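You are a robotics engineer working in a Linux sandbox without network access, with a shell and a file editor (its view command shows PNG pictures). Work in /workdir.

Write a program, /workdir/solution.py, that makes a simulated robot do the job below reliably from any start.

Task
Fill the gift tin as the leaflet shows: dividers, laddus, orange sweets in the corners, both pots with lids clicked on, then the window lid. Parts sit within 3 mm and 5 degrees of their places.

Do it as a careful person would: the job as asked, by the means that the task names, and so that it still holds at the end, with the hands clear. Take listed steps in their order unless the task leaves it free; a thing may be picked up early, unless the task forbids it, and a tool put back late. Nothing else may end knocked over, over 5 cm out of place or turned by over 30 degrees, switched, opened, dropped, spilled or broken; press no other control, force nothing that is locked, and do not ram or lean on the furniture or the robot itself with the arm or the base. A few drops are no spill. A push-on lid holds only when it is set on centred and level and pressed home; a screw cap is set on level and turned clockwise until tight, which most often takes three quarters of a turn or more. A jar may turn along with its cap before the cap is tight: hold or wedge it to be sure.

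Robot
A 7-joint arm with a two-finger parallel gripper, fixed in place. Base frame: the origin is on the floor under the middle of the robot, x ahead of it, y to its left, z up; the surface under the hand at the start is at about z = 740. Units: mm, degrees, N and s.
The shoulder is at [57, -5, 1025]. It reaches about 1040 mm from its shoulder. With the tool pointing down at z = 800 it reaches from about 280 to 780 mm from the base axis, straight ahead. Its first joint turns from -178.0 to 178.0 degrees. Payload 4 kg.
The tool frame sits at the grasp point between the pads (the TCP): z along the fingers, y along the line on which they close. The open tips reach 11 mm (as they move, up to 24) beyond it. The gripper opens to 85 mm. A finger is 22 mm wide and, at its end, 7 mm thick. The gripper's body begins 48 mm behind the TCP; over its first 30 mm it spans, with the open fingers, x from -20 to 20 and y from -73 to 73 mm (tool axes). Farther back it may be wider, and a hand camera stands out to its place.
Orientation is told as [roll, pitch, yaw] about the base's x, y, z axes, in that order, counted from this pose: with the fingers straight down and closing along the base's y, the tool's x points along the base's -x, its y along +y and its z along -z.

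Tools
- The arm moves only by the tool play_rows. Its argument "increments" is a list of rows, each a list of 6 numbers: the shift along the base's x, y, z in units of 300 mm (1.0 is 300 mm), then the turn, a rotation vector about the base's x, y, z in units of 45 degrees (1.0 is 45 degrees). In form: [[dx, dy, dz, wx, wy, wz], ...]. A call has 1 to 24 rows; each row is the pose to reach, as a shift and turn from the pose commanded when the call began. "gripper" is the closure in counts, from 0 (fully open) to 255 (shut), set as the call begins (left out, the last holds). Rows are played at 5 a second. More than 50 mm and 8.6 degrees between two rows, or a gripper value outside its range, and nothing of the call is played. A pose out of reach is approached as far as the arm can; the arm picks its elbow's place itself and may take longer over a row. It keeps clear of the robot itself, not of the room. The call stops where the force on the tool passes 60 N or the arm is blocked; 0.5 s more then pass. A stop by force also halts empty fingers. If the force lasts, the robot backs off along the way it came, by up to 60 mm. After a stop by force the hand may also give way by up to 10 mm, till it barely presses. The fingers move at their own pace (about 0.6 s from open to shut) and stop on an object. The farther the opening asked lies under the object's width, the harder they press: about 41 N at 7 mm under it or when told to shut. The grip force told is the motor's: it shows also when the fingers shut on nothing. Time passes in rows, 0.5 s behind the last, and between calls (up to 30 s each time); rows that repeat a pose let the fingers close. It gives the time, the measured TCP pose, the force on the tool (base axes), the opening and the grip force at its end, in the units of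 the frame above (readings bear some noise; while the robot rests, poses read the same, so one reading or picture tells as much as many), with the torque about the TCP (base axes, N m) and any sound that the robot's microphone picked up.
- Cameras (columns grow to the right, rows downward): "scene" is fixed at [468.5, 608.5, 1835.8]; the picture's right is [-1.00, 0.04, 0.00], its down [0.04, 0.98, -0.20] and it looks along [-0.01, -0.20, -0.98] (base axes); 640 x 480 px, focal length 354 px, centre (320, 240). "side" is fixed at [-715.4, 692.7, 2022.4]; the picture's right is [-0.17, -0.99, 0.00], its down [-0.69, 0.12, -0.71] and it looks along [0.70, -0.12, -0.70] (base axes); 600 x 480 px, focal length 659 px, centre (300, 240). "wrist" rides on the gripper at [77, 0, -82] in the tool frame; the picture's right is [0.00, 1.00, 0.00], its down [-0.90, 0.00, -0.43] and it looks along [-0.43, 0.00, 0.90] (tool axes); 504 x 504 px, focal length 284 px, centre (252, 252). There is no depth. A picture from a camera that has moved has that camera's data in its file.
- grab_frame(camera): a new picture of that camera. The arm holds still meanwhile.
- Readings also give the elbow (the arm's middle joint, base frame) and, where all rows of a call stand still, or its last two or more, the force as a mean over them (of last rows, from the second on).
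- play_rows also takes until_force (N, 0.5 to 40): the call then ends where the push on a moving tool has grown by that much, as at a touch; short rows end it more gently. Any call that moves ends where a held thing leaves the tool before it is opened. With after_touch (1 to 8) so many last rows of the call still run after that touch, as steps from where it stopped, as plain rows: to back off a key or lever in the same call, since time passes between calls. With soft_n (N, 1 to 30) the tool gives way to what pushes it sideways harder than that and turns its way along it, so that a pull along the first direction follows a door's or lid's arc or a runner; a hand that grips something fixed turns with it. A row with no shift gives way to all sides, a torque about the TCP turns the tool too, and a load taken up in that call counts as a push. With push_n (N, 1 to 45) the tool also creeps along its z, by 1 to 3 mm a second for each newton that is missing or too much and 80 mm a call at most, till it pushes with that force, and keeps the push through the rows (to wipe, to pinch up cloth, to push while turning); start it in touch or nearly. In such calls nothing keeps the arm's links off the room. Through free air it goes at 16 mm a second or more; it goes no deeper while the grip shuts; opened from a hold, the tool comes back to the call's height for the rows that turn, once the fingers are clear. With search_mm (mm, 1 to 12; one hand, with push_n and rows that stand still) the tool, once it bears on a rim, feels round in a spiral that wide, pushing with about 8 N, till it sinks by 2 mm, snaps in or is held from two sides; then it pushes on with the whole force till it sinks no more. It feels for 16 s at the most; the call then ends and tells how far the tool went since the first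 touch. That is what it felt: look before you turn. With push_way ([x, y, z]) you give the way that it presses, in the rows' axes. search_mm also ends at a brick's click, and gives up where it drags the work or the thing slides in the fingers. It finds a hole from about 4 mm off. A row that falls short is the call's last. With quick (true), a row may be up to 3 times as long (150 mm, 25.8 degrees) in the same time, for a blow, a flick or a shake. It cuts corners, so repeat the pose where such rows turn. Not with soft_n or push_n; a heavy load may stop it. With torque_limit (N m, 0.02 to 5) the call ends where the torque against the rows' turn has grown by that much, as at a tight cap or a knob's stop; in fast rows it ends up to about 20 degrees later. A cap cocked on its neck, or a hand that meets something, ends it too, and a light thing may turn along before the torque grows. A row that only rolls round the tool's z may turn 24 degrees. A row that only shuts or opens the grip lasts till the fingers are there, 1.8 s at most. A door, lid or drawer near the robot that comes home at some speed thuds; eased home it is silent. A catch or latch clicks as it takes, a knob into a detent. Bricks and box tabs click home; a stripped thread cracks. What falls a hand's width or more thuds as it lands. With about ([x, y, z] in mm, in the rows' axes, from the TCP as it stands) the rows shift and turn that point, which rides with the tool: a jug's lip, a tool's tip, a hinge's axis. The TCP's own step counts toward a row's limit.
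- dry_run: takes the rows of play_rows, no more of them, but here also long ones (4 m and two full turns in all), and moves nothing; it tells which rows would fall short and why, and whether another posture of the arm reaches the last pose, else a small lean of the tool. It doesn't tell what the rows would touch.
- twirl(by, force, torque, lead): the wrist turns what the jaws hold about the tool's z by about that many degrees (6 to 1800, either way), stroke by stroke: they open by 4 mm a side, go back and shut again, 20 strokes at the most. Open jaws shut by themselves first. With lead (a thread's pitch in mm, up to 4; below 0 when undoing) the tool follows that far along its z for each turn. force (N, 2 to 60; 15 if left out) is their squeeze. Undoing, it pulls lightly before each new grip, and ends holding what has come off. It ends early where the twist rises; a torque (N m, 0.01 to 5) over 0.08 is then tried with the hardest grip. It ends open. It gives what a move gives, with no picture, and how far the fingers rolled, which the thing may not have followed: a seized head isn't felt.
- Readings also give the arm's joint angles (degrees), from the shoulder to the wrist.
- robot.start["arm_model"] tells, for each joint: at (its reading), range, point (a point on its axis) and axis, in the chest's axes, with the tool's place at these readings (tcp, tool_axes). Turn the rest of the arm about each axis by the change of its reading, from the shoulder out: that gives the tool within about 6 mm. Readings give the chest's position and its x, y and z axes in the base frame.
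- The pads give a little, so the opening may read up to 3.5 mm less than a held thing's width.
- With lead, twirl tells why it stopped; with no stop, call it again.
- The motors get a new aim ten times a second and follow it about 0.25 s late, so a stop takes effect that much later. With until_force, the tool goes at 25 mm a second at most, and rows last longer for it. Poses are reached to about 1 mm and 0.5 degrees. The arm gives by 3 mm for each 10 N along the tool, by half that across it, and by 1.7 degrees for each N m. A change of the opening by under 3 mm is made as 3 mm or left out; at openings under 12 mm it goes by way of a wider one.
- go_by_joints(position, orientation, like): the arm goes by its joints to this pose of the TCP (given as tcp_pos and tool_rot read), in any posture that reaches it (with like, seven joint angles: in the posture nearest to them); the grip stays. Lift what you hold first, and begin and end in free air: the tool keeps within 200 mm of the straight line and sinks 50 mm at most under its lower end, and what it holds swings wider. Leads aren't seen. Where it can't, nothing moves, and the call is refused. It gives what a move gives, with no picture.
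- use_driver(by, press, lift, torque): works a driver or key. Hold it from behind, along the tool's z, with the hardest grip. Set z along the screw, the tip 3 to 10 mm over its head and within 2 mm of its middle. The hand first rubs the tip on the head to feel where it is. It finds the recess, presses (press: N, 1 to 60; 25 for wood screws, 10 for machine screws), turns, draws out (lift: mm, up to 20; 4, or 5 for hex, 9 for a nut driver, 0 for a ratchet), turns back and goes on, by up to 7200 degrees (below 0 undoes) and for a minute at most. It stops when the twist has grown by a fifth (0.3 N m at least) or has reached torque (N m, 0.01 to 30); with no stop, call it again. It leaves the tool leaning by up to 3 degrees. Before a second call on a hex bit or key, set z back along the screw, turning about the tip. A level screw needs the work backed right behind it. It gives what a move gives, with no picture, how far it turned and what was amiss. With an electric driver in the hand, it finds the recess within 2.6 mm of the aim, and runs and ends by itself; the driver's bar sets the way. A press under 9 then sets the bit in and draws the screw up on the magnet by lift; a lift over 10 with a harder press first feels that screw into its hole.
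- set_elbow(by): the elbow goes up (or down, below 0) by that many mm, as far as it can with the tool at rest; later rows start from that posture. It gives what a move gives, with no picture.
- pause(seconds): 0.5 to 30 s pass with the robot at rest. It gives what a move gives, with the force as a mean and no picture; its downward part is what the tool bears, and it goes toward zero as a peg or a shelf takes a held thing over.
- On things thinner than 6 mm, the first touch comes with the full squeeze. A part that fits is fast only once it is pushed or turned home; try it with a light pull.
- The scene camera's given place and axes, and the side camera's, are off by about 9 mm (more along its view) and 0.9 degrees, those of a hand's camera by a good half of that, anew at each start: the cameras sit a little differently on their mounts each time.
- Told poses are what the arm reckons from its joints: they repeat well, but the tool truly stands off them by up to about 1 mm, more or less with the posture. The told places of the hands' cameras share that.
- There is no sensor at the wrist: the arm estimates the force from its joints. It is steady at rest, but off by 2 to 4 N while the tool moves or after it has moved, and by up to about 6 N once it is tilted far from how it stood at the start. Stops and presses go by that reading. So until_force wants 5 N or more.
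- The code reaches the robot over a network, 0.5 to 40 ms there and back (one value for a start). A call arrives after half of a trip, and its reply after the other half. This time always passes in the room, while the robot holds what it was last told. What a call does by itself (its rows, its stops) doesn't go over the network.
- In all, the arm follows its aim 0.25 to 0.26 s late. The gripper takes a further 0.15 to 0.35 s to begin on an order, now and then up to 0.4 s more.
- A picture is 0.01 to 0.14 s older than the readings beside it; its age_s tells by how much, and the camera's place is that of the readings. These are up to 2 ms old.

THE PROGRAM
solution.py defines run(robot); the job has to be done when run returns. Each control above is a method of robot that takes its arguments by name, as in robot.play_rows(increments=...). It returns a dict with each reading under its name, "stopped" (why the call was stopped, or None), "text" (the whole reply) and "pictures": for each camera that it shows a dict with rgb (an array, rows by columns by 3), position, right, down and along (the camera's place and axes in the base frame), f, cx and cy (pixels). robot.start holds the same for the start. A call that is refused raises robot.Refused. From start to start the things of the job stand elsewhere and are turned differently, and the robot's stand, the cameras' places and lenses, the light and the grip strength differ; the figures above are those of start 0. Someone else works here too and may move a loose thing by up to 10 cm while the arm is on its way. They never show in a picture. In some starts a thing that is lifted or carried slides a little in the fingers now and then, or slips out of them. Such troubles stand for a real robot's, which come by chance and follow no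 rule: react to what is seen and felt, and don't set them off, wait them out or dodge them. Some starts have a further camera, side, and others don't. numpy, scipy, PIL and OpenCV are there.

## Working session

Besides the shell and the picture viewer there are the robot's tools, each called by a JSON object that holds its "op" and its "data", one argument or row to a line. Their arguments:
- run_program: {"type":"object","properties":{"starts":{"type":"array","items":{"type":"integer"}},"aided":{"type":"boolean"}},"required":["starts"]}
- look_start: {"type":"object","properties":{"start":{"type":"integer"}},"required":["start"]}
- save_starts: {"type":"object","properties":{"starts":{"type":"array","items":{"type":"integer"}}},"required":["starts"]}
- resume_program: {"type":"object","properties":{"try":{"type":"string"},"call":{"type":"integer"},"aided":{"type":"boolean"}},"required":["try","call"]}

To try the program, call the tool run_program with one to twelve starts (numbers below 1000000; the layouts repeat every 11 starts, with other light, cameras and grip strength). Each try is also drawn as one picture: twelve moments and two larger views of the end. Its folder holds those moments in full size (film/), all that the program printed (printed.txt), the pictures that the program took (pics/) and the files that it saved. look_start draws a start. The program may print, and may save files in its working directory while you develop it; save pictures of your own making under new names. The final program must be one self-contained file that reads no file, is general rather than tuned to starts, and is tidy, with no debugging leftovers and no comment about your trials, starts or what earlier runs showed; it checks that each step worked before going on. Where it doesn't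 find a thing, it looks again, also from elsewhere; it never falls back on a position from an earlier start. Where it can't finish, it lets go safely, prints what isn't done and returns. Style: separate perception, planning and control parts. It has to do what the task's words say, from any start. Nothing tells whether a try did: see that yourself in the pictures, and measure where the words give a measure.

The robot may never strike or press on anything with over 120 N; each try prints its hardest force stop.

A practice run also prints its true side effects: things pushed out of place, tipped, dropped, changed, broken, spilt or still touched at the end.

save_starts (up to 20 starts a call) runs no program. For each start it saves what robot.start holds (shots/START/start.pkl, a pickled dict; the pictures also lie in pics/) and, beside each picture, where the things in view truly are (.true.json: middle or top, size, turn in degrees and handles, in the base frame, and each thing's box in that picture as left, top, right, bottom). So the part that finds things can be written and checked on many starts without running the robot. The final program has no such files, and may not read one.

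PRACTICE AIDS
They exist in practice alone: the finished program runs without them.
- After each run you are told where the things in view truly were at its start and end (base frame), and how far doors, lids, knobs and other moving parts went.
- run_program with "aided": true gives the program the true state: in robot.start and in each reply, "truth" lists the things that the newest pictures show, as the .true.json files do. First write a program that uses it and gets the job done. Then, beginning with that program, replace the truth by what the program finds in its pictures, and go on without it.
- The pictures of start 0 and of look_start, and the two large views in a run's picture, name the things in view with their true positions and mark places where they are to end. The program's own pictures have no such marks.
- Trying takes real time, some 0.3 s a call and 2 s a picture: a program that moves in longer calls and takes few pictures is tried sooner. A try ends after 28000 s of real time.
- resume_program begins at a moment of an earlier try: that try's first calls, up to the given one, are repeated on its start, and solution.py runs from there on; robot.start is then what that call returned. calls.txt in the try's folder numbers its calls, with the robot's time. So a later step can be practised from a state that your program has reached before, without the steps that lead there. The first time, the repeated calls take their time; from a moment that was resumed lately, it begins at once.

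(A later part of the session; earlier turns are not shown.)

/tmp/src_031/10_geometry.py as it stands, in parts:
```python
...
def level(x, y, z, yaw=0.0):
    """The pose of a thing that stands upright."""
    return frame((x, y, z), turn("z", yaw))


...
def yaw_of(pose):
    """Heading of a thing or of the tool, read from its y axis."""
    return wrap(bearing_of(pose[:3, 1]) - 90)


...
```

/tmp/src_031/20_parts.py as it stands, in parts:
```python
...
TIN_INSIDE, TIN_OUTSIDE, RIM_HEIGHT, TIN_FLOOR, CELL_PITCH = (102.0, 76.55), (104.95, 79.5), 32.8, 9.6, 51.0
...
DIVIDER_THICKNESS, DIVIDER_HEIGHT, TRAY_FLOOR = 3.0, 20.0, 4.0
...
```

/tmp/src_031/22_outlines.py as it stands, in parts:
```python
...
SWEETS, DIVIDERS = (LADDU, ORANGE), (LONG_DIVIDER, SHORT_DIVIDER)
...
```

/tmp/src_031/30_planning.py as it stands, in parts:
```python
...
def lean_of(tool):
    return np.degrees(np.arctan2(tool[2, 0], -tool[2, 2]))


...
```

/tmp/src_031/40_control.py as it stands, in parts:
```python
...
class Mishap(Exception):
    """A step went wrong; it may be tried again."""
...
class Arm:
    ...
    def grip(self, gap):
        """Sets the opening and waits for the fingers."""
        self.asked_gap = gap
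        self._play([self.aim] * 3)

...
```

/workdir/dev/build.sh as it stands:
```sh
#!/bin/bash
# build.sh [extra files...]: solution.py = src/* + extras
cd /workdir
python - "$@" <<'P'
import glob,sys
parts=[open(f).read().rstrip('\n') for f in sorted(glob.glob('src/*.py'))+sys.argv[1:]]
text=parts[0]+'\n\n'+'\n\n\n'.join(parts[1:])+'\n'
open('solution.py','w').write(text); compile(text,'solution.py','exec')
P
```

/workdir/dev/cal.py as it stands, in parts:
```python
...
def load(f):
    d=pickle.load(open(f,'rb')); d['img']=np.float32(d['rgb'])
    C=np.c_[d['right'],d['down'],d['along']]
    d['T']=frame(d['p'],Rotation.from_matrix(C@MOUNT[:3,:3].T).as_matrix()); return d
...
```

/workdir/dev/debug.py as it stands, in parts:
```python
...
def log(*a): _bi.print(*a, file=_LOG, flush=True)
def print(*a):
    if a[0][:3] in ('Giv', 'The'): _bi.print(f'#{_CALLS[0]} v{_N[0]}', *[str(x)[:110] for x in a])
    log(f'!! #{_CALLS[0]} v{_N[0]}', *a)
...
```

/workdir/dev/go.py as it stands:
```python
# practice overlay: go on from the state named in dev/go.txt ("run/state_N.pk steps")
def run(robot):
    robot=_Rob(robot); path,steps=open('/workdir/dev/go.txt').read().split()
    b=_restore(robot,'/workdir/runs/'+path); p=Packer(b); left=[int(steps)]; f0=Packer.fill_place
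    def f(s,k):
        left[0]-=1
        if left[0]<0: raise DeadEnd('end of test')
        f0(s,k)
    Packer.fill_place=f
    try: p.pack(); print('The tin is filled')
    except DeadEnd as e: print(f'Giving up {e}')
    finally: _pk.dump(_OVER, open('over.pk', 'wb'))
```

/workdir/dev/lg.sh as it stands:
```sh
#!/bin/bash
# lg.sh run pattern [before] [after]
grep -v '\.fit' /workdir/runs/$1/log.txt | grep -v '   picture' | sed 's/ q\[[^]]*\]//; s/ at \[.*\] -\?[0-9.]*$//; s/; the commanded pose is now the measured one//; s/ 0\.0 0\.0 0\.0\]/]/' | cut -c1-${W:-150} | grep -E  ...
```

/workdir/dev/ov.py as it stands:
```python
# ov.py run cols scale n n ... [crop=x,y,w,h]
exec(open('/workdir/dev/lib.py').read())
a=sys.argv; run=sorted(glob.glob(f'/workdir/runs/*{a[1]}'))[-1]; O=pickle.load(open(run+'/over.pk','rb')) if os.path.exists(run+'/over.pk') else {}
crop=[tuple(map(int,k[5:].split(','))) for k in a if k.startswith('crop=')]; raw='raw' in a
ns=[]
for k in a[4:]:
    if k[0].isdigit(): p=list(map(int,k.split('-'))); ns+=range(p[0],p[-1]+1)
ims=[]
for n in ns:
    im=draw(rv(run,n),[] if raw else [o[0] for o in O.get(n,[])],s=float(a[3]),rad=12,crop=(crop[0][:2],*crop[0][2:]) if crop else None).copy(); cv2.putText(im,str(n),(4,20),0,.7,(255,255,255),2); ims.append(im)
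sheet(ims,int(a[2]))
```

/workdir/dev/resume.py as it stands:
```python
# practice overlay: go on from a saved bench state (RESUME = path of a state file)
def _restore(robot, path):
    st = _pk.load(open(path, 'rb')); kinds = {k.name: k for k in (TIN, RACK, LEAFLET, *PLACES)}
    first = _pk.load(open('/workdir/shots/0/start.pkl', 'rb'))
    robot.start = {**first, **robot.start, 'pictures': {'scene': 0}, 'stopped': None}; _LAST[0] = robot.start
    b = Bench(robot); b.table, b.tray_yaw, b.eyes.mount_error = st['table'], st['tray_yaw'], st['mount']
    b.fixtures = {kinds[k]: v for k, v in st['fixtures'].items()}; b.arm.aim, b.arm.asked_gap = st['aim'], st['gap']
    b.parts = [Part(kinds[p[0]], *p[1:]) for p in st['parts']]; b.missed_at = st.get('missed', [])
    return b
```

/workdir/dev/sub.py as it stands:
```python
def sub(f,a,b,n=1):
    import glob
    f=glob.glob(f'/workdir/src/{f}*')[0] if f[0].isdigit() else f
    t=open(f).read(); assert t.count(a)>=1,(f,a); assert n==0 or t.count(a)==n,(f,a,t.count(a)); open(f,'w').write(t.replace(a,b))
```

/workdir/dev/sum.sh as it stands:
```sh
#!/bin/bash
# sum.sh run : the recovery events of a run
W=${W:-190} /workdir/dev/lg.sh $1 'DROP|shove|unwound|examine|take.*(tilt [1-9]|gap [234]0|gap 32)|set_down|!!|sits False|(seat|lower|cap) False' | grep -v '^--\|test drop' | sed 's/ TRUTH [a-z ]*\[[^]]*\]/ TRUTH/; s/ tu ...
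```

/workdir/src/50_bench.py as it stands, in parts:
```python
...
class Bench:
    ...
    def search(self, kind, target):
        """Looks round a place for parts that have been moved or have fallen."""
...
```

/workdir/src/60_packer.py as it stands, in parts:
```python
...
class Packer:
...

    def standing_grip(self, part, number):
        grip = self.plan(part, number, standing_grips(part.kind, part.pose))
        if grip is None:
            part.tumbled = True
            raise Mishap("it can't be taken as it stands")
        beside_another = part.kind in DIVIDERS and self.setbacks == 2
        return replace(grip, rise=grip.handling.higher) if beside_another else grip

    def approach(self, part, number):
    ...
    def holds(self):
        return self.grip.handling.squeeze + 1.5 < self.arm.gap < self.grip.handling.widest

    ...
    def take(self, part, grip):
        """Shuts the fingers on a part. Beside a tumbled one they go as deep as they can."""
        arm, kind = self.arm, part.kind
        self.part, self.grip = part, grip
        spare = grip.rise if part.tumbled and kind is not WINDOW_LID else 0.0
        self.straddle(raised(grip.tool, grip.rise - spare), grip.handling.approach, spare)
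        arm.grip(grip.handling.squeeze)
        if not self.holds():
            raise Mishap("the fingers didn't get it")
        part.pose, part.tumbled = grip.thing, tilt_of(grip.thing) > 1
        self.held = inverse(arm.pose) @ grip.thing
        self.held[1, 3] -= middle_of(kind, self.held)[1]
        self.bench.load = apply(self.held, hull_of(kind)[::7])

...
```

```bash
cd /workdir; cat > dev/grips.py <<'E'
import glob,re,sys,numpy as np,collections
rows=[]
for d in sorted(sum([glob.glob(f'/workdir/runs/{r}*') for r in sys.argv[1:]],[])):
    try: L=open(d+'/log.txt').read().split('\n')
    except FileNotFoundError: continue
    for i,l in enumerate(L):
        m=re.match(r'  take (laddu|orange sweet) cost \S+ at \[(\S+) (\S+) (\S+)\] tilt 0 lean (\S+)',l)
        if not m: continue
        sh=next((x for x in L[i+1:i+7] if re.search(r'gap \S+/28 ',x)),None)
        if not sh: continue
        g=float(re.search(r'gap (\S+)/28',sh).group(1)); ez=float(re.search(r'e\[(\S+) (\S+) (\S+)',sh).group(3)); f=int(re.search(r' g(\d+)',sh).group(1))
        end=next((x for x in L[i+1:i+60] if re.match(r'  lower|!!|  DROP',x)),'')
        rows.append((m.group(1),int(m.group(5)),g,ez,'ok' if 'lower' in end else 'test' if 'DROP' in end else 'lost',d[-11:],float(m.group(4)),f))
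for k in ('laddu','orange sweet'):
    for lo,hi in ((-9,.6),(.6,1.2),(1.2,2),(2,3),(3,20)):
        r=[x for x in rows if x[0]==k and lo<=x[3]<hi and x[4]!='test']
        if r: print(k,'ez',lo,hi,'n',len(r),'lost',sum(x[4]=='lost' for x in r),'gap',np.round(np.mean([x[2] for x in r]),1),'lean',np.round(np.mean([x[1] for x in r])))
print([x[1:] for x in rows if x[3]>=2][:40])
E
python dev/grips.py 01 02 03; sed -n '/^def measure_stray/,$p' src/25_strays.py
```

```text
laddu ez -9 0.6 n 119 lost 10 gap 36.1 lean 2.0
laddu ez 0.6 1.2 n 13 lost 1 gap 36.0 lean 1.0
laddu ez 3 20 n 2 lost 2 gap 32.0 lean 21.0
orange sweet ez -9 0.6 n 70 lost 5 gap 36.2 lean 4.0
orange sweet ez 0.6 1.2 n 4 lost 0 gap 36.0 lean 3.0
[(0, 36.0, 2.4, 'test', '031_start56', 769.3, 30), (24, 28.8, 5.4, 'lost', '035_start60', 761.2, 2), (18, 35.2, 8.0, 'lost', '035_start60', 761.0, 2)]
def measure_stray(kind, views, rough, known, table):
    """The pose of a part near a rough one, exactly level if it stands upright; None if it doesn't show."""
    signs = [colour_signs(view, kind, known) for view in views]
    fields = [edge_field(view, own) for view, own in zip(views, signs)]
    cover_of = partial(score_of, cover_scores, kind, views)
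    outline_of = partial(score_of, outline_scores, kind, views, fields)
    pose = max((fit_skin(kind, views, signs, fields, rough, np.random.default_rng(seed)) for seed in range(2)),
               key=lambda guess: cover_of(signs, guess) + outline_of(guess))
    cover, in_sight = cover_of(signs, pose), cover_of([dict.fromkeys(signs[0], view.clear) for view in views], pose)
    if cover <= 0.2 * in_sight or outline_of(pose) < 0.62:
        return None
    if kind in DIVIDERS + (POT_LID,) and pose[2, 2] < 0:
        pose = turned_over(kind, pose)
    upright = level(*middle_of(kind, pose) - middle_of(kind, np.eye(4)), bearing_of(pose[:3, 0]))
    upright, fit = refine(kind.outline, views, upright, standing(kind, 3), (7, 3, 2))
    as_good = kind.is_round and upright[2, 3] < table + 12 and cover_of(signs, upright) > 0.87 * cover
    if fit.share > 0.55 and (tilt_of(pose) < 16 or as_good):
        pose = level(*upright[:3, 3], yaw_of(upright))
    if kind is POT_LID:
        return lid_way_up(views, pose, rough)
    return divider_way_up(kind, views, pose) if kind in DIVIDERS and tilt_of(pose) > 45 else pose
```

```bash
cd /workdir; python - <<'E'
exec(open('/workdir/dev/sub.py').read())
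sub('25','''        pose = level(*upright[:3, 3], yaw_of(upright))
''','''        floors = table + np.array([0, TRAY_FLOOR, TIN_FLOOR])
        foot = next(iter(floors[np.abs(floors - upright[2, 3]) < 2]), upright[2, 3])
        pose = level(*upright[:2, 3], foot if kind.is_round else upright[2, 3], yaw_of(upright))
''')
sub('60','''        beside_another = part.kind in DIVIDERS and self.setbacks == 2
        return replace(grip, rise=grip.handling.higher) if beside_another else grip
''','''        if part.kind in DIVIDERS and self.setbacks == 2:
            return replace(grip, rise=grip.handling.higher)
        if part.kind in SWEETS and grip.rise == 0:
            return replace(grip, rise=-2.5 if self.setbacks else -6 * np.sin(np.radians(min(lean_of(grip.tool), 25))))
        return grip
''')
sub('60','''    def standing_grip(self, part, number):
''','''    def standing_grip(self, part, number):
        """The grip for an upright part; after a setback it is varied in height."""
''')
sub('60','''        if not self.holds():
            raise Mishap("the fingers didn't get it")''','''        if arm.stopped or not self.holds():
            raise Mishap("the fingers didn't get it")''')
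E
grep -h 'take \(laddu\|orange\).*tilt 0 ' runs/0{28,30}*/log.txt | sed 's/.* lean \([-0-9]*\).*/\1/' | sort -n | uniq -c | tr '\n' ' '; echo; grep -h 'n=3 .*gap.*\/\(0\|28\|33\|12\) g[1-9].*stopped' runs/0[23]*/log.txt | sed 's/.*stopped/stopped/' | sort | uniq -c; grep -h -A4 '^  take' runs/0[123]*/log.txt | grep 'n=3 .*stopped' | sed 's/ q\[[^]]*\]//' | cut -c1-170
```

```text
     75 -0      17 0      11 3       5 6       3 9       4 12       1 15       2 18 
      2 stopped in row 3: the held thing left the tool
      2 stopped in row 3: touch
   #474 n=3 until=7 z=794.0 e[0.9 0.4 6.6 0.0 0.2 0.2] F[1 0 4] gap 40.3/40 g0 stopped in row 3: touch
   #126 n=3 z=794.2 e[3.0 -1.1 8.0 0.2 -1.0 -0.1] F[1 0 0] gap 35.2/28 g2 stopped in row 3: the held thing left the toolgrep: warning: stray \ before /
```

```bash
cd /workdir; python - <<'E'
exec(open('/workdir/dev/sub.py').read())
sub('60','''        if part.kind in SWEETS and grip.rise == 0:
            return replace(grip, rise=-2.5 if self.setbacks else -6 * np.sin(np.radians(min(lean_of(grip.tool), 25))))
''','''        if part.kind in SWEETS and grip.rise == 0 and (self.setbacks or lean_of(grip.tool) > 16):
            return replace(grip, rise=-2.0)
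''')
sub('60','''        """The grip for an upright part; after a setback it is varied in height."""
''','''        """The grip for an upright part: higher for a divider that is hemmed in, lower for a sweet that may slip."""
''')
E
ls runs/035_start60/state_*; echo "035_start60/state_105.pk 2" > dev/go.txt; cat runs/035_start60/calls.txt | sed -n '1,2p;$p' | cut -c1-100; echo "028_start44/state_295.pk 8" > dev/go.txt;  dev/build.sh dev/debug.py dev/resume.py dev/go.py
```

```text
runs/035_start60/state_0.pk
runs/035_start60/state_106.pk
runs/035_start60/state_29.pk
runs/035_start60/state_75.pk
runs/035_start60/state_99.pk
1 5.4 s play_rows
2 6.9 s play_rows
472 830.4 s play_rows
```

{"op": "resume_program", "data": {
  "try": "028_start44",
  "call": 295,
  "aided": true
}}

```text
start 44: the program ran to its end; ended at 972 s after 115 calls; force stops 0; side effects: none; picture: runs/036_start44/film.png
truly, at the start (base frame, mm): long divider middle [643.0, 304.0, 762.0], turned 33.0 degrees; long divider middle [658.0, 282.0, 762.0], turned 33.0 degrees; short divider middle [673.0, 259.0, 762.0], turned 33.0 degrees; short divider middle [687.0, 236.0, 762.0], turned 33.0 degrees; short divider middle [702.0, 214.0, 762.0], turned 33.0 degrees; rava laddu middle [134.0, 655.0, 762.0], turned -42.0 degrees; rava laddu middle [184.0, 609.0, 762.0], turned -42.0 degrees; rava laddu middle [233.0, 564.0, 762.0], turned -42.0 degrees; rava laddu middle [283.0, 519.0, 762.0], turned -42.0 degrees; rava laddu middle [180.0, 705.0, 762.0], turned -42.0 degrees; rava laddu middle [230.0, 660.0, 762.0], turned -42.0 degrees; kesari sweet middle [279.0, 614.0, 762.0], turned -42.0 degrees; kesari sweet middle [328.0, 569.0, 762.0], turned -42.0 degrees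; kesari sweet middle [226.0, 755.0, 762.0], turned -42.0 degrees; kesari sweet middle [276.0, 710.0, 762.0], turned -42.0 degrees; nut powder pot middle [325.0, 664.0, 760.0], turned -42.0 degrees
truly, at the end (base frame, mm): long divider middle [503.0, 426.0, 772.0], turned 134.0 degrees; long divider middle [534.0, 383.0, 767.0], turned 99.0 degrees; short divider middle [673.0, 259.0, 762.0], turned 33.0 degrees; short divider middle [687.0, 236.0, 762.0], turned 33.0 degrees; short divider middle [702.0, 214.0, 762.0], turned 33.0 degrees; rava laddu middle [134.0, 655.0, 762.0], turned -42.0 degrees; rava laddu middle [184.0, 609.0, 762.0], turned -42.0 degrees; rava laddu middle [233.0, 564.0, 762.0], turned -42.0 degrees; rava laddu middle [283.0, 519.0, 762.0], turned -42.0 degrees; rava laddu middle [180.0, 705.0, 762.0], turned -42.0 degrees; rava laddu middle [230.0, 660.0, 762.0], turned -42.0 degrees; kesari sweet middle [279.0, 614.0, 762.0], turned -42.0 degrees; kesari sweet middle [328.0, 569.0, 762.0], turned -42.0 degrees; kesari sweet middle [226.0, 755.0, 762.0], turned -42.0 degrees; kesari sweet middle [276.0, 710.0, 762.0], turned -42.0 degrees; nut powder pot middle [325.0, 664.0, 760.0], turned -42.0 degrees
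#115 v15 Giving up end of test
```

```bash
cd /workdir; dev/sum.sh 036_start44; grep 'sits' runs/036_start44/log.txt
```

```text
examine long v2 [500 429 776] tilt 6 x 134 up 111 T TRUTH d[-0.5 1.1 -1.6] tilt 5
take long cost 2.3 at [500 429 776] tilt 6 lean -5 roll 2 twist 88 rise 0.0 gap 20
seat False [1.0 -1.2 13.7 0.1 0.1 -0.3]
seat False [0.6 -0.5 13.7 -0.1 -0.2 -0.2]
seat False [0.6 -1.0 13.5 0.1 -0.2 -0.1]
!! #82 v7 Long: it won't go into its place.
!! #90 v8 Long: the tin isn't where it was.
shove [-3.7 3.6 2.7 1.2 1.1 0.6]
examine long v12 [500 428 772] tilt 0 x 135 up 0 U TRUTH d[2.4 -2.4 -0.5] tilt 7
!! #115 v15 Long: there is no room to set it down.
!! #115 v15 Long: there is no room to set it down.
!! #115 v15 Long: there is no room to set it down.
!! #115 v15 Long: there is no room to set it down.
!! #115 v15 Long: there is no room to set it down.
!! #115 v15 Long: there is no room to set it down.
!! #115 v15 Giving up end of test
```

```bash
cd /workdir; W=150 dev/lg.sh 036_start44 '=====|!!|rescue|examine|search|forget|shove' | grep -v '^--' | cut -c1-150; python dev/ov.py 036_start44 3 0.66 9-14 raw; python - <<'E'
import pickle,numpy as np
st=pickle.load(open('/workdir/runs/036_start44/state_115.pk','rb'))
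for p in st['parts']:
    if 'long' in p[0]: print(p[0],p[1][:3,3].round(1),p[2:])
E
```

```text
===== long divider 0 t=704
  search long divider [502 429 741]
  examine long divider v2 [500.5 429.9 776.6] tilt 6 x 134 up 111 tumbled True TRUTH long divider [500.0, 431.0, 775.0] d[-0.5 1.1 -1.6] yaw 134.0 til
  rescue long divider 0
!! #82 v7 Long divider: it won't go into its place.
  forget long divider [500.7 428.9 741.3]
===== long divider 0 t=937
  search long divider [501 431 751]
!! #90 v8 Long divider: the tin isn't where it was.
===== long divider 0 t=943
  shove [-3.7 3.6 2.7 1.2 1.1 0.6]
  search long divider [501 431 751]
  examine long divider v12 [500.6 428.4 772.5] tilt 0 x 135 up 0 tumbled False TRUTH long divider [503.0, 426.0, 772.0] d[2.4 -2.4 -0.5] yaw 134.0 til
  search long divider [501 429 741]
  rescue long divider 0
!! #115 v15 Long divider: there is no room to set it down.
===== long divider 0 t=972
  rescue long divider 0
!! #115 v15 Long divider: there is no room to set it down.
===== long divider 0 t=972
  rescue long divider 0
!! #115 v15 Long divider: there is no room to set it down.
===== long divider 0 t=972
  rescue long divider 0
!! #115 v15 Long divider: there is no room to set it down.
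===== long divider 0 t=972
  rescue long divider 0
!! #115 v15 Long divider: there is no room to set it down.
===== long divider 0 t=972
  rescue long divider 0
!! #115 v15 Long divider: there is no room to set it down.
!! #115 v15 Giving up end of test
long divider [524.2 384.1 767.3] (None, False, True, 0)
long divider [501.8 430.9 787.9] (None, False, np.False_, 0)
```

View /tmp/m1.png

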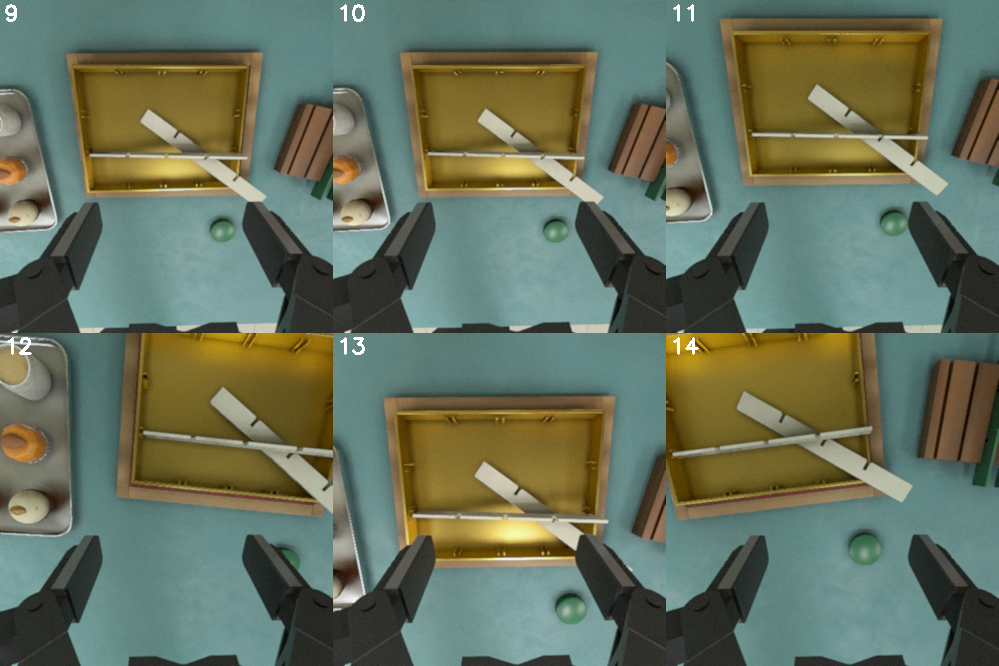

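```bash
cd /workdir; rm -rf /tmp/src_036; cp -r src /tmp/src_036; dev/build.sh dev/debug.py; python -c "import ast;ast.parse(open('solution.py').read())"; df -h /workdir | tail -1; du -sh runs
```

```text
/dev/vda        252G  7.4G   74G  10% /
5.9G	runs
```

{"op": "run_program", "data": {
  "starts": [61,62,63,64,65,66,67,68,69,70,71],
  "aided": true
}}

```text
start 61: the program ran to its end; ended at 910 s after 500 calls; force stops 0; side effects: none; picture: runs/037_start61/film.png
truly, at the start (base frame, mm): long divider middle [630.0, -261.0, 762.0], turned 0.0 degrees; long divider middle [630.0, -288.0, 762.0], turned 0.0 degrees; short divider middle [630.0, -315.0, 762.0], turned 0.0 degrees; short divider middle [630.0, -342.0, 762.0], turned 0.0 degrees; short divider middle [630.0, -369.0, 762.0], turned 0.0 degrees; rava laddu middle [469.0, 310.0, 762.0], turned -86.0 degrees; rava laddu middle [474.0, 243.0, 762.0], turned -86.0 degrees; rava laddu middle [478.0, 176.0, 762.0], turned -86.0 degrees; rava laddu middle [483.0, 109.0, 762.0], turned -86.0 degrees; rava laddu middle [537.0, 315.0, 762.0], turned -86.0 degrees; rava laddu middle [541.0, 248.0, 762.0], turned -86.0 degrees; kesari sweet middle [546.0, 181.0, 762.0], turned -86.0 degrees; kesari sweet middle [551.0, 114.0, 762.0], turned -86.0 degrees; kesari sweet middle [605.0, 319.0, 762.0], turned -86.0 degrees; kesari sweet middle [609.0, 252.0, 762.0], turned -86.0 degrees; nut powder pot middle [614.0, 185.0, 760.0], turned -86.0 degrees
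truly, at the end (base frame, mm): long divider middle [661.0, -100.0, 760.0], turned 90.0 degrees; long divider middle [610.0, -100.0, 760.0], turned 89.0 degrees; short divider middle [634.0, -151.0, 760.0], turned 0.0 degrees; short divider middle [636.0, -49.0, 760.0], turned -1.0 degrees; short divider middle [635.0, -100.0, 760.0], turned 0.0 degrees; rava laddu middle [583.0, -125.0, 768.0], turned -91.0 degrees; rava laddu middle [685.0, -126.0, 768.0], turned -91.0 degrees; rava laddu middle [635.0, -23.0, 768.0], turned -89.0 degrees; rava laddu middle [634.0, -176.0, 768.0], turned -88.0 degrees; rava laddu middle [584.0, -74.0, 768.0], turned -90.0 degrees; rava laddu middle [687.0, -75.0, 768.0], turned -89.0 degrees; kesari sweet middle [583.0, -176.0, 768.0], turned -90.0 degrees; kesari sweet middle [687.0, -178.0, 768.0], turned -98.0 degrees; kesari sweet middle [585.0, -23.0, 768.0], turned -88.0 degrees; kesari sweet middle [688.0, -24.0, 768.0], turned -94.0 degrees; nut powder pot middle [636.0, -76.0, 766.0], turned -90.0 degrees
#499 v79 The tin is filled and closed.

start 62: the program ran to its end; ended at 989 s after 565 calls; force stops 0; side effects: none; picture: runs/037_start62/film.png
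truly, at the start (base frame, mm): long divider middle [623.0, -389.0, 762.0], turned -13.0 degrees; long divider middle [617.0, -415.0, 762.0], turned -13.0 degrees; short divider middle [611.0, -441.0, 762.0], turned -13.0 degrees; short divider middle [605.0, -468.0, 762.0], turned -13.0 degrees; short divider middle [599.0, -494.0, 762.0], turned -13.0 degrees; rava laddu middle [627.0, 235.0, 762.0], turned -110.0 degrees; rava laddu middle [604.0, 172.0, 762.0], turned -110.0 degrees; rava laddu middle [581.0, 110.0, 762.0], turned -110.0 degrees; rava laddu middle [558.0, 47.0, 762.0], turned -110.0 degrees; rava laddu middle [691.0, 212.0, 762.0], turned -110.0 degrees; rava laddu middle [668.0, 149.0, 762.0], turned -110.0 degrees; kesari sweet middle [645.0, 86.0, 762.0], turned -110.0 degrees; kesari sweet middle [622.0, 23.0, 762.0], turned -110.0 degrees; kesari sweet middle [755.0, 188.0, 762.0], turned -110.0 degrees; kesari sweet middle [732.0, 125.0, 762.0], turned -110.0 degrees; nut powder pot middle [709.0, 62.0, 760.0], turned -110.0 degrees
truly, at the end (base frame, mm): long divider middle [712.0, -201.0, 760.0], turned -90.0 degrees; long divider middle [660.0, -201.0, 760.0], turned -90.0 degrees; short divider middle [686.0, -252.0, 760.0], turned 0.0 degrees; short divider middle [687.0, -150.0, 760.0], turned 0.0 degrees; short divider middle [686.0, -201.0, 760.0], turned 0.0 degrees; rava laddu middle [635.0, -225.0, 768.0], turned -90.0 degrees; rava laddu middle [737.0, -226.0, 768.0], turned -90.0 degrees; rava laddu middle [686.0, -123.0, 768.0], turned -88.0 degrees; rava laddu middle [686.0, -277.0, 768.0], turned -89.0 degrees; rava laddu middle [635.0, -175.0, 768.0], turned -90.0 degrees; rava laddu middle [737.0, -175.0, 768.0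], turned -90.0 degrees; kesari sweet middle [636.0, -277.0, 768.0], turned -88.0 degrees; kesari sweet middle [738.0, -278.0, 768.0], turned -90.0 degrees; kesari sweet middle [634.0, -124.0, 768.0], turned -90.0 degrees; kesari sweet middle [738.0, -124.0, 768.0], turned -90.0 degrees; nut powder pot middle [686.0, -175.0, 766.0], turned -85.0 degrees
#564 v93 The tin is filled and closed.

start 63: the program ran to its end; ended at 919 s after 517 calls; force stops 0; side effects: none; picture: runs/037_start63/film.png
truly, at the start (base frame, mm): long divider middle [629.0, -301.0, 762.0], turned -4.0 degrees; long divider middle [627.0, -328.0, 762.0], turned -4.0 degrees; short divider middle [625.0, -355.0, 762.0], turned -4.0 degrees; short divider middle [623.0, -382.0, 762.0], turned -4.0 degrees; short divider middle [622.0, -409.0, 762.0], turned -4.0 degrees; rava laddu middle [505.0, 295.0, 762.0], turned -79.0 degrees; rava laddu middle [518.0, 229.0, 762.0], turned -79.0 degrees; rava laddu middle [530.0, 163.0, 762.0], turned -79.0 degrees; rava laddu middle [542.0, 97.0, 762.0], turned -79.0 degrees; rava laddu middle [572.0, 307.0, 762.0], turned -79.0 degrees; rava laddu middle [585.0, 241.0, 762.0], turned -79.0 degrees; kesari sweet middle [597.0, 175.0, 762.0], turned -79.0 degrees; kesari sweet middle [609.0, 109.0, 762.0], turned -79.0 degrees; kesari sweet middle [639.0, 319.0, 762.0], turned -79.0 degrees; kesari sweet middle [651.0, 254.0, 762.0], turned -79.0 degrees; nut powder pot middle [664.0, 188.0, 760.0], turned -79.0 degrees
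truly, at the end (base frame, mm): long divider middle [712.0, -101.0, 760.0], turned 90.0 degrees; long divider middle [660.0, -101.0, 760.0], turned 90.0 degrees; short divider middle [685.0, -152.0, 760.0], turned 0.0 degrees; short divider middle [686.0, -49.0, 760.0], turned 0.0 degrees; short divider middle [686.0, -101.0, 760.0], turned 0.0 degrees; rava laddu middle [634.0, -126.0, 768.0], turned -90.0 degrees; rava laddu middle [737.0, -126.0, 768.0], turned -91.0 degrees; rava laddu middle [686.0, -23.0, 768.0], turned -89.0 degrees; rava laddu middle [685.0, -177.0, 768.0], turned -91.0 degrees; rava laddu middle [635.0, -75.0, 768.0], turned -90.0 degrees; rava laddu middle [737.0, -75.0, 768.0], turned -90.0 degrees; kesari sweet middle [633.0, -177.0, 768.0], turned -92.0 degrees; kesari sweet middle [735.0, -177.0, 768.0], turned -90.0 degrees; kesari sweet middle [634.0, -24.0, 768.0], turned -92.0 degrees; kesari sweet middle [737.0, -24.0, 768.0], turned -96.0 degrees; nut powder pot middle [686.0, -75.0, 766.0], turned -90.0 degrees
#516 v85 The tin is filled and closed.

start 64: the program ran to its end; ended at 908 s after 496 calls; force stops 0; side effects: none; picture: runs/037_start64/film.png
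truly, at the start (base frame, mm): long divider middle [589.0, 271.0, 762.0], turned 54.0 degrees; long divider middle [611.0, 255.0, 762.0], turned 54.0 degrees; short divider middle [632.0, 239.0, 762.0], turned 54.0 degrees; short divider middle [654.0, 223.0, 762.0], turned 54.0 degrees; short divider middle [676.0, 207.0, 762.0], turned 54.0 degrees; rava laddu middle [159.0, 662.0, 762.0], turned -41.0 degrees; rava laddu middle [209.0, 617.0, 762.0], turned -41.0 degrees; rava laddu middle [260.0, 573.0, 762.0], turned -41.0 degrees; rava laddu middle [310.0, 529.0, 762.0], turned -41.0 degrees; rava laddu middle [204.0, 713.0, 762.0], turned -41.0 degrees; rava laddu middle [254.0, 668.0, 762.0], turned -41.0 degrees; kesari sweet middle [305.0, 624.0, 762.0], turned -41.0 degrees; kesari sweet middle [355.0, 580.0, 762.0], turned -41.0 degrees; kesari sweet middle [249.0, 764.0, 762.0], turned -41.0 degrees; kesari sweet middle [299.0, 719.0, 762.0], turned -41.0 degrees; nut powder pot middle [349.0, 675.0, 760.0], turned -41.0 degrees
truly, at the end (base frame, mm): long divider middle [538.0, 468.0, 760.0], turned 135.0 degrees; long divider middle [502.0, 432.0, 760.0], turned 135.0 degrees; short divider middle [557.0, 414.0, 760.0], turned 45.0 degrees; short divider middle [484.0, 486.0, 760.0], turned 45.0 degrees; short divider middle [520.0, 450.0, 760.0], turned 45.0 degrees; rava laddu middle [501.0, 396.0, 768.0], turned -46.0 degrees; rava laddu middle [574.0, 468.0, 768.0], turned -45.0 degrees; rava laddu middle [466.0, 505.0, 768.0], turned -43.0 degrees; rava laddu middle [574.0, 396.0, 768.0], turned -44.0 degrees; rava laddu middle [465.0, 431.0, 768.0], turned -46.0 degrees; rava laddu middle [537.0, 504.0, 768.0], turned -45.0 degrees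; kesari sweet middle [539.0, 360.0, 768.0], turned -41.0 degrees; kesari sweet middle [611.0, 432.0, 768.0], turned -46.0 degrees; kesari sweet middle [430.0, 468.0, 768.0], turned -47.0 degrees; kesari sweet middle [502.0, 539.0, 768.0], turned -46.0 degrees; nut powder pot middle [503.0, 468.0, 766.0], turned -43.0 degrees
#495 v79 The tin is filled and closed.

start 65: the program ran to its end; ended at 993 s after 533 calls; force stops 0; side effects: none; picture: runs/037_start65/film.png
truly, at the start (base frame, mm): long divider middle [580.0, -425.0, 762.0], turned -2.0 degrees; long divider middle [579.0, -451.0, 762.0], turned -2.0 degrees; short divider middle [578.0, -478.0, 762.0], turned -2.0 degrees; short divider middle [577.0, -505.0, 762.0], turned -2.0 degrees; short divider middle [576.0, -532.0, 762.0], turned -2.0 degrees; rava laddu middle [546.0, 166.0, 762.0], turned -91.0 degrees; rava laddu middle [545.0, 99.0, 762.0], turned -91.0 degrees; rava laddu middle [544.0, 32.0, 762.0], turned -91.0 degrees; rava laddu middle [544.0, -35.0, 762.0], turned -91.0 degrees; rava laddu middle [614.0, 165.0, 762.0], turned -91.0 degrees; rava laddu middle [613.0, 98.0, 762.0], turned -91.0 degrees; kesari sweet middle [612.0, 31.0, 762.0], turned -91.0 degrees; kesari sweet middle [612.0, -36.0, 762.0], turned -91.0 degrees; kesari sweet middle [682.0, 164.0, 762.0], turned -91.0 degrees; kesari sweet middle [681.0, 97.0, 762.0], turned -91.0 degrees; nut powder pot middle [680.0, 30.0, 760.0], turned -91.0 degrees
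truly, at the end (base frame, mm): long divider middle [662.0, -251.0, 760.0], turned -90.0 degrees; long divider middle [610.0, -251.0, 760.0], turned -90.0 degrees; short divider middle [636.0, -302.0, 760.0], turned 0.0 degrees; short divider middle [636.0, -200.0, 760.0], turned 0.0 degrees; short divider middle [636.0, -251.0, 760.0], turned 0.0 degrees; rava laddu middle [585.0, -276.0, 768.0], turned -89.0 degrees; rava laddu middle [687.0, -276.0, 768.0], turned -90.0 degrees; rava laddu middle [636.0, -174.0, 768.0], turned -88.0 degrees; rava laddu middle [635.0, -327.0, 768.0], turned -90.0 degrees; rava laddu middle [585.0, -225.0, 768.0], turned -90.0 degrees; rava laddu middle [687.0, -225.0, 768.0], turned -90.0 degrees; kesari sweet middle [585.0, -327.0, 768.0], turned -90.0 degrees; kesari sweet middle [687.0, -326.0, 768.0], turned -91.0 degrees; kesari sweet middle [585.0, -175.0, 768.0], turned -24.0 degrees; kesari sweet middle [688.0, -174.0, 768.0], turned -100.0 degrees; nut powder pot middle [635.0, -225.0, 766.0], turned -90.0 degrees
#532 v84 The tin is filled and closed.

start 66: the program ran to its end; ended at 983 s after 537 calls; force stops 0; side effects: none; picture: runs/037_start66/film.png
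truly, at the start (base frame, mm): long divider middle [643.0, 304.0, 762.0], turned 33.0 degrees; long divider middle [658.0, 282.0, 762.0], turned 33.0 degrees; short divider middle [673.0, 259.0, 762.0], turned 33.0 degrees; short divider middle [687.0, 236.0, 762.0], turned 33.0 degrees; short divider middle [702.0, 214.0, 762.0], turned 33.0 degrees; rava laddu middle [134.0, 655.0, 762.0], turned -42.0 degrees; rava laddu middle [184.0, 609.0, 762.0], turned -42.0 degrees; rava laddu middle [233.0, 564.0, 762.0], turned -42.0 degrees; rava laddu middle [283.0, 519.0, 762.0], turned -42.0 degrees; rava laddu middle [180.0, 705.0, 762.0], turned -42.0 degrees; rava laddu middle [230.0, 660.0, 762.0], turned -42.0 degrees; kesari sweet middle [279.0, 614.0, 762.0], turned -42.0 degrees; kesari sweet middle [328.0, 569.0, 762.0], turned -42.0 degrees; kesari sweet middle [226.0, 755.0, 762.0], turned -42.0 degrees; kesari sweet middle [276.0, 710.0, 762.0], turned -42.0 degrees; nut powder pot middle [325.0, 664.0, 760.0], turned -42.0 degrees
truly, at the end (base frame, mm): long divider middle [539.0, 468.0, 760.0], turned 135.0 degrees; long divider middle [502.0, 432.0, 760.0], turned 135.0 degrees; short divider middle [556.0, 413.0, 760.0], turned 45.0 degrees; short divider middle [485.0, 486.0, 760.0], turned 45.0 degrees; short divider middle [520.0, 450.0, 760.0], turned 45.0 degrees; rava laddu middle [502.0, 396.0, 768.0], turned -46.0 degrees; rava laddu middle [574.0, 469.0, 768.0], turned -46.0 degrees; rava laddu middle [466.0, 504.0, 768.0], turned 145.0 degrees; rava laddu middle [574.0, 396.0, 768.0], turned -39.0 degrees; rava laddu middle [466.0, 432.0, 768.0], turned -45.0 degrees; rava laddu middle [538.0, 503.0, 768.0], turned -46.0 degrees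; kesari sweet middle [538.0, 360.0, 768.0], turned -43.0 degrees; kesari sweet middle [611.0, 431.0, 768.0], turned -47.0 degrees; kesari sweet middle [430.0, 467.0, 768.0], turned -46.0 degrees; kesari sweet middle [502.0, 540.0, 768.0], turned -48.0 degrees; nut powder pot middle [503.0, 468.0, 766.0], turned -45.0 degrees
#536 v86 The tin is filled and closed.

start 67: the program ran to its end; ended at 970 s after 543 calls; force stops 0; side effects: none; picture: runs/037_start67/film.png
truly, at the start (base frame, mm): long divider middle [626.0, -321.0, 762.0], turned 5.0 degrees; long divider middle [628.0, -348.0, 762.0], turned 5.0 degrees; short divider middle [630.0, -375.0, 762.0], turned 5.0 degrees; short divider middle [632.0, -402.0, 762.0], turned 5.0 degrees; short divider middle [634.0, -429.0, 762.0], turned 5.0 degrees; rava laddu middle [614.0, 250.0, 762.0], turned -84.0 degrees; rava laddu middle [621.0, 184.0, 762.0], turned -84.0 degrees; rava laddu middle [629.0, 117.0, 762.0], turned -84.0 degrees; rava laddu middle [636.0, 51.0, 762.0], turned -84.0 degrees; rava laddu middle [681.0, 258.0, 762.0], turned -84.0 degrees; rava laddu middle [689.0, 191.0, 762.0], turned -84.0 degrees; kesari sweet middle [696.0, 125.0, 762.0], turned -84.0 degrees; kesari sweet middle [704.0, 58.0, 762.0], turned -84.0 degrees; kesari sweet middle [749.0, 265.0, 762.0], turned -84.0 degrees; kesari sweet middle [756.0, 199.0, 762.0], turned -84.0 degrees; nut powder pot middle [764.0, 132.0, 760.0], turned -84.0 degrees
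truly, at the end (base frame, mm): long divider middle [662.0, -151.0, 760.0], turned 90.0 degrees; long divider middle [610.0, -151.0, 760.0], turned -90.0 degrees; short divider middle [636.0, -202.0, 760.0], turned 0.0 degrees; short divider middle [637.0, -101.0, 760.0], turned 0.0 degrees; short divider middle [636.0, -152.0, 760.0], turned 0.0 degrees; rava laddu middle [586.0, -176.0, 768.0], turned -89.0 degrees; rava laddu middle [688.0, -178.0, 768.0], turned -89.0 degrees; rava laddu middle [636.0, -74.0, 768.0], turned -88.0 degrees; rava laddu middle [636.0, -227.0, 768.0], turned 9.0 degrees; rava laddu middle [586.0, -125.0, 768.0], turned -89.0 degrees; rava laddu middle [687.0, -126.0, 768.0], turned -90.0 degrees; kesari sweet middle [585.0, -228.0, 768.0], turned -87.0 degrees; kesari sweet middle [688.0, -228.0, 768.0], turned -90.0 degrees; kesari sweet middle [584.0, -75.0, 768.0], turned -91.0 degrees; kesari sweet middle [687.0, -75.0, 768.0], turned -91.0 degrees; nut powder pot middle [636.0, -125.0, 766.0], turned -90.0 degrees
#542 v92 The tin is filled and closed.

start 68: the program ran to its end; ended at 945 s after 526 calls; force stops 0; side effects: none; picture: runs/037_start68/film.png
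truly, at the start (base frame, mm): long divider middle [575.0, -389.0, 762.0], turned -1.0 degrees; long divider middle [575.0, -416.0, 762.0], turned -1.0 degrees; short divider middle [574.0, -443.0, 762.0], turned -1.0 degrees; short divider middle [574.0, -470.0, 762.0], turned -1.0 degrees; short divider middle [573.0, -497.0, 762.0], turned -1.0 degrees; rava laddu middle [590.0, 222.0, 762.0], turned -102.0 degrees; rava laddu middle [576.0, 157.0, 762.0], turned -102.0 degrees; rava laddu middle [562.0, 91.0, 762.0], turned -102.0 degrees; rava laddu middle [548.0, 26.0, 762.0], turned -102.0 degrees; rava laddu middle [656.0, 208.0, 762.0], turned -102.0 degrees; rava laddu middle [642.0, 142.0, 762.0], turned -102.0 degrees; kesari sweet middle [628.0, 77.0, 762.0], turned -102.0 degrees; kesari sweet middle [614.0, 11.0, 762.0], turned -102.0 degrees; kesari sweet middle [723.0, 194.0, 762.0], turned -102.0 degrees; kesari sweet middle [709.0, 128.0, 762.0], turned -102.0 degrees; nut powder pot middle [695.0, 63.0, 760.0], turned -102.0 degrees
truly, at the end (base frame, mm): long divider middle [661.0, -201.0, 760.0], turned -90.0 degrees; long divider middle [610.0, -201.0, 760.0], turned -90.0 degrees; short divider middle [636.0, -252.0, 760.0], turned 0.0 degrees; short divider middle [636.0, -150.0, 760.0], turned 0.0 degrees; short divider middle [636.0, -201.0, 760.0], turned 0.0 degrees; rava laddu middle [585.0, -227.0, 768.0], turned -92.0 degrees; rava laddu middle [687.0, -226.0, 768.0], turned -90.0 degrees; rava laddu middle [636.0, -124.0, 768.0], turned -89.0 degrees; rava laddu middle [636.0, -277.0, 768.0], turned -88.0 degrees; rava laddu middle [584.0, -175.0, 768.0], turned -91.0 degrees; rava laddu middle [687.0, -175.0, 768.0],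 turned -90.0 degrees; kesari sweet middle [585.0, -278.0, 768.0], turned -103.0 degrees; kesari sweet middle [687.0, -278.0, 768.0], turned -93.0 degrees; kesari sweet middle [585.0, -125.0, 768.0], turned -89.0 degrees; kesari sweet middle [687.0, -124.0, 768.0], turned -90.0 degrees; nut powder pot middle [637.0, -176.0, 766.0], turned -89.0 degrees
#525 v89 The tin is filled and closed.

start 69: the program ran to its end; ended at 911 s after 482 calls; force stops 0; side effects: none; picture: runs/037_start69/film.png
truly, at the start (base frame, mm): long divider middle [647.0, -261.0, 762.0], turned 1.0 degrees; long divider middle [647.0, -288.0, 762.0], turned 1.0 degrees; short divider middle [647.0, -315.0, 762.0], turned 1.0 degrees; short divider middle [648.0, -342.0, 762.0], turned 1.0 degrees; short divider middle [648.0, -369.0, 762.0], turned 1.0 degrees; rava laddu middle [557.0, 286.0, 762.0], turned -67.0 degrees; rava laddu middle [583.0, 224.0, 762.0], turned -67.0 degrees; rava laddu middle [609.0, 162.0, 762.0], turned -67.0 degrees; rava laddu middle [636.0, 101.0, 762.0], turned -67.0 degrees; rava laddu middle [619.0, 312.0, 762.0], turned -67.0 degrees; rava laddu middle [646.0, 251.0, 762.0], turned -67.0 degrees; kesari sweet middle [672.0, 189.0, 762.0], turned -67.0 degrees; kesari sweet middle [698.0, 127.0, 762.0], turned -67.0 degrees; kesari sweet middle [682.0, 339.0, 762.0], turned -67.0 degrees; kesari sweet middle [708.0, 277.0, 762.0], turned -67.0 degrees; nut powder pot middle [734.0, 216.0, 760.0], turned -67.0 degrees
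truly, at the end (base frame, mm): long divider middle [662.0, -99.0, 760.0], turned 90.0 degrees; long divider middle [610.0, -99.0, 760.0], turned 90.0 degrees; short divider middle [636.0, -151.0, 760.0], turned 0.0 degrees; short divider middle [636.0, -48.0, 760.0], turned 0.0 degrees; short divider middle [636.0, -99.0, 760.0], turned 0.0 degrees; rava laddu middle [635.0, -22.0, 768.0], turned -88.0 degrees; rava laddu middle [635.0, -175.0, 768.0], turned -91.0 degrees; rava laddu middle [688.0, -124.0, 768.0], turned -90.0 degrees; rava laddu middle [585.0, -125.0, 768.0], turned -90.0 degrees; rava laddu middle [585.0, -75.0, 768.0], turned -90.0 degrees; rava laddu middle [687.0, -73.0, 768.0], turned -90.0 degrees; kesari sweet middle [688.0, -176.0, 768.0], turned -77.0 degrees; kesari sweet middle [585.0, -176.0, 768.0], turned -90.0 degrees; kesari sweet middle [586.0, -22.0, 768.0], turned -90.0 degrees; kesari sweet middle [687.0, -23.0, 768.0], turned -93.0 degrees; nut powder pot middle [636.0, -125.0, 766.0], turned -90.0 degrees
#481 v73 The tin is filled and closed.

start 70: the program ran to its end; ended at 1604 s after 843 calls; force stops 0; side effects: none; picture: runs/037_start70/film.png
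truly, at the start (base frame, mm): long divider middle [559.0, 402.0, 762.0], turned 45.0 degrees; long divider middle [578.0, 383.0, 762.0], turned 45.0 degrees; short divider middle [597.0, 364.0, 762.0], turned 45.0 degrees; short divider middle [617.0, 345.0, 762.0], turned 45.0 degrees; short divider middle [636.0, 326.0, 762.0], turned 45.0 degrees; rava laddu middle [45.0, 689.0, 762.0], turned -43.0 degrees; rava laddu middle [95.0, 644.0, 762.0], turned -43.0 degrees; rava laddu middle [144.0, 598.0, 762.0], turned -43.0 degrees; rava laddu middle [193.0, 553.0, 762.0], turned -43.0 degrees; rava laddu middle [91.0, 739.0, 762.0], turned -43.0 degrees; rava laddu middle [141.0, 694.0, 762.0], turned -43.0 degrees; kesari sweet middle [190.0, 648.0, 762.0], turned -43.0 degrees; kesari sweet middle [239.0, 603.0, 762.0], turned -43.0 degrees; kesari sweet middle [137.0, 789.0, 762.0], turned -43.0 degrees; kesari sweet middle [187.0, 744.0, 762.0], turned -43.0 degrees; nut powder pot middle [236.0, 699.0, 760.0], turned -43.0 degrees
truly, at the end (base frame, mm): long divider middle [465.0, 538.0, 760.0], turned 135.0 degrees; long divider middle [430.0, 502.0, 760.0], turned 135.0 degrees; short divider middle [483.0, 484.0, 760.0], turned 45.0 degrees; short divider middle [412.0, 556.0, 760.0], turned 45.0 degrees; short divider middle [448.0, 520.0, 760.0], turned 45.0 degrees; rava laddu middle [430.0, 466.0, 768.0], turned -45.0 degrees; rava laddu middle [501.0, 537.0, 768.0], turned -45.0 degrees; rava laddu middle [393.0, 574.0, 768.0], turned -43.0 degrees; rava laddu middle [503.0, 465.0, 768.0], turned -44.0 degrees; rava laddu middle [394.0, 502.0, 768.0], turned -89.0 degrees; rava laddu middle [466.0, 573.0, 768.0], turned -45.0 degrees;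 kesari sweet middle [466.0, 430.0, 768.0], turned -48.0 degrees; kesari sweet middle [538.0, 503.0, 768.0], turned -32.0 degrees; kesari sweet middle [359.0, 537.0, 768.0], turned 120.0 degrees; kesari sweet middle [430.0, 609.0, 768.0], turned -171.0 degrees; nut powder pot middle [431.0, 539.0, 766.0], turned -44.0 degrees
#842 v140 The tin is filled and closed.

start 71: the program ran to its end; ended at 942 s after 511 calls; force stops 0; side effects: none; picture: runs/037_start71/film.png
truly, at the start (base frame, mm): long divider middle [621.0, 180.0, 762.0], turned 30.0 degrees; long divider middle [635.0, 156.0, 762.0], turned 30.0 degrees; short divider middle [648.0, 133.0, 762.0], turned 30.0 degrees; short divider middle [662.0, 110.0, 762.0], turned 30.0 degrees; short divider middle [675.0, 86.0, 762.0], turned 30.0 degrees; rava laddu middle [190.0, 540.0, 762.0], turned -37.0 degrees; rava laddu middle [244.0, 500.0, 762.0], turned -37.0 degrees; rava laddu middle [297.0, 459.0, 762.0], turned -37.0 degrees; rava laddu middle [351.0, 419.0, 762.0], turned -37.0 degrees; rava laddu middle [231.0, 594.0, 762.0], turned -37.0 degrees; rava laddu middle [285.0, 554.0, 762.0], turned -37.0 degrees; kesari sweet middle [338.0, 514.0, 762.0], turned -37.0 degrees; kesari sweet middle [392.0, 473.0, 762.0], turned -37.0 degrees; kesari sweet middle [272.0, 648.0, 762.0], turned -37.0 degrees; kesari sweet middle [326.0, 608.0, 762.0], turned -37.0 degrees; nut powder pot middle [379.0, 568.0, 760.0], turned -37.0 degrees
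truly, at the end (base frame, mm): long divider middle [610.0, 397.0, 760.0], turned 135.0 degrees; long divider middle [573.0, 361.0, 760.0], turned 135.0 degrees; short divider middle [628.0, 343.0, 760.0], turned 45.0 degrees; short divider middle [556.0, 415.0, 760.0], turned 45.0 degrees; short divider middle [592.0, 379.0, 760.0], turned 45.0 degrees; rava laddu middle [573.0, 325.0, 768.0], turned -45.0 degrees; rava laddu middle [645.0, 397.0, 768.0], turned -45.0 degrees; rava laddu middle [537.0, 433.0, 768.0], turned -45.0 degrees; rava laddu middle [646.0, 325.0, 768.0], turned -42.0 degrees; rava laddu middle [537.0, 361.0, 768.0], turned -44.0 degrees; rava laddu middle [609.0, 434.0, 768.0], turned -45.0 degrees; kesari sweet middle [610.0, 289.0, 768.0], turned -49.0 degrees; kesari sweet middle [682.0, 361.0, 768.0], turned -45.0 degrees; kesari sweet middle [501.0, 396.0, 768.0], turned -44.0 degrees; kesari sweet middle [572.0, 468.0, 768.0], turned -45.0 degrees; nut powder pot middle [575.0, 398.0, 766.0], turned -44.0 degrees
#510 v81 The tin is filled and closed.
```

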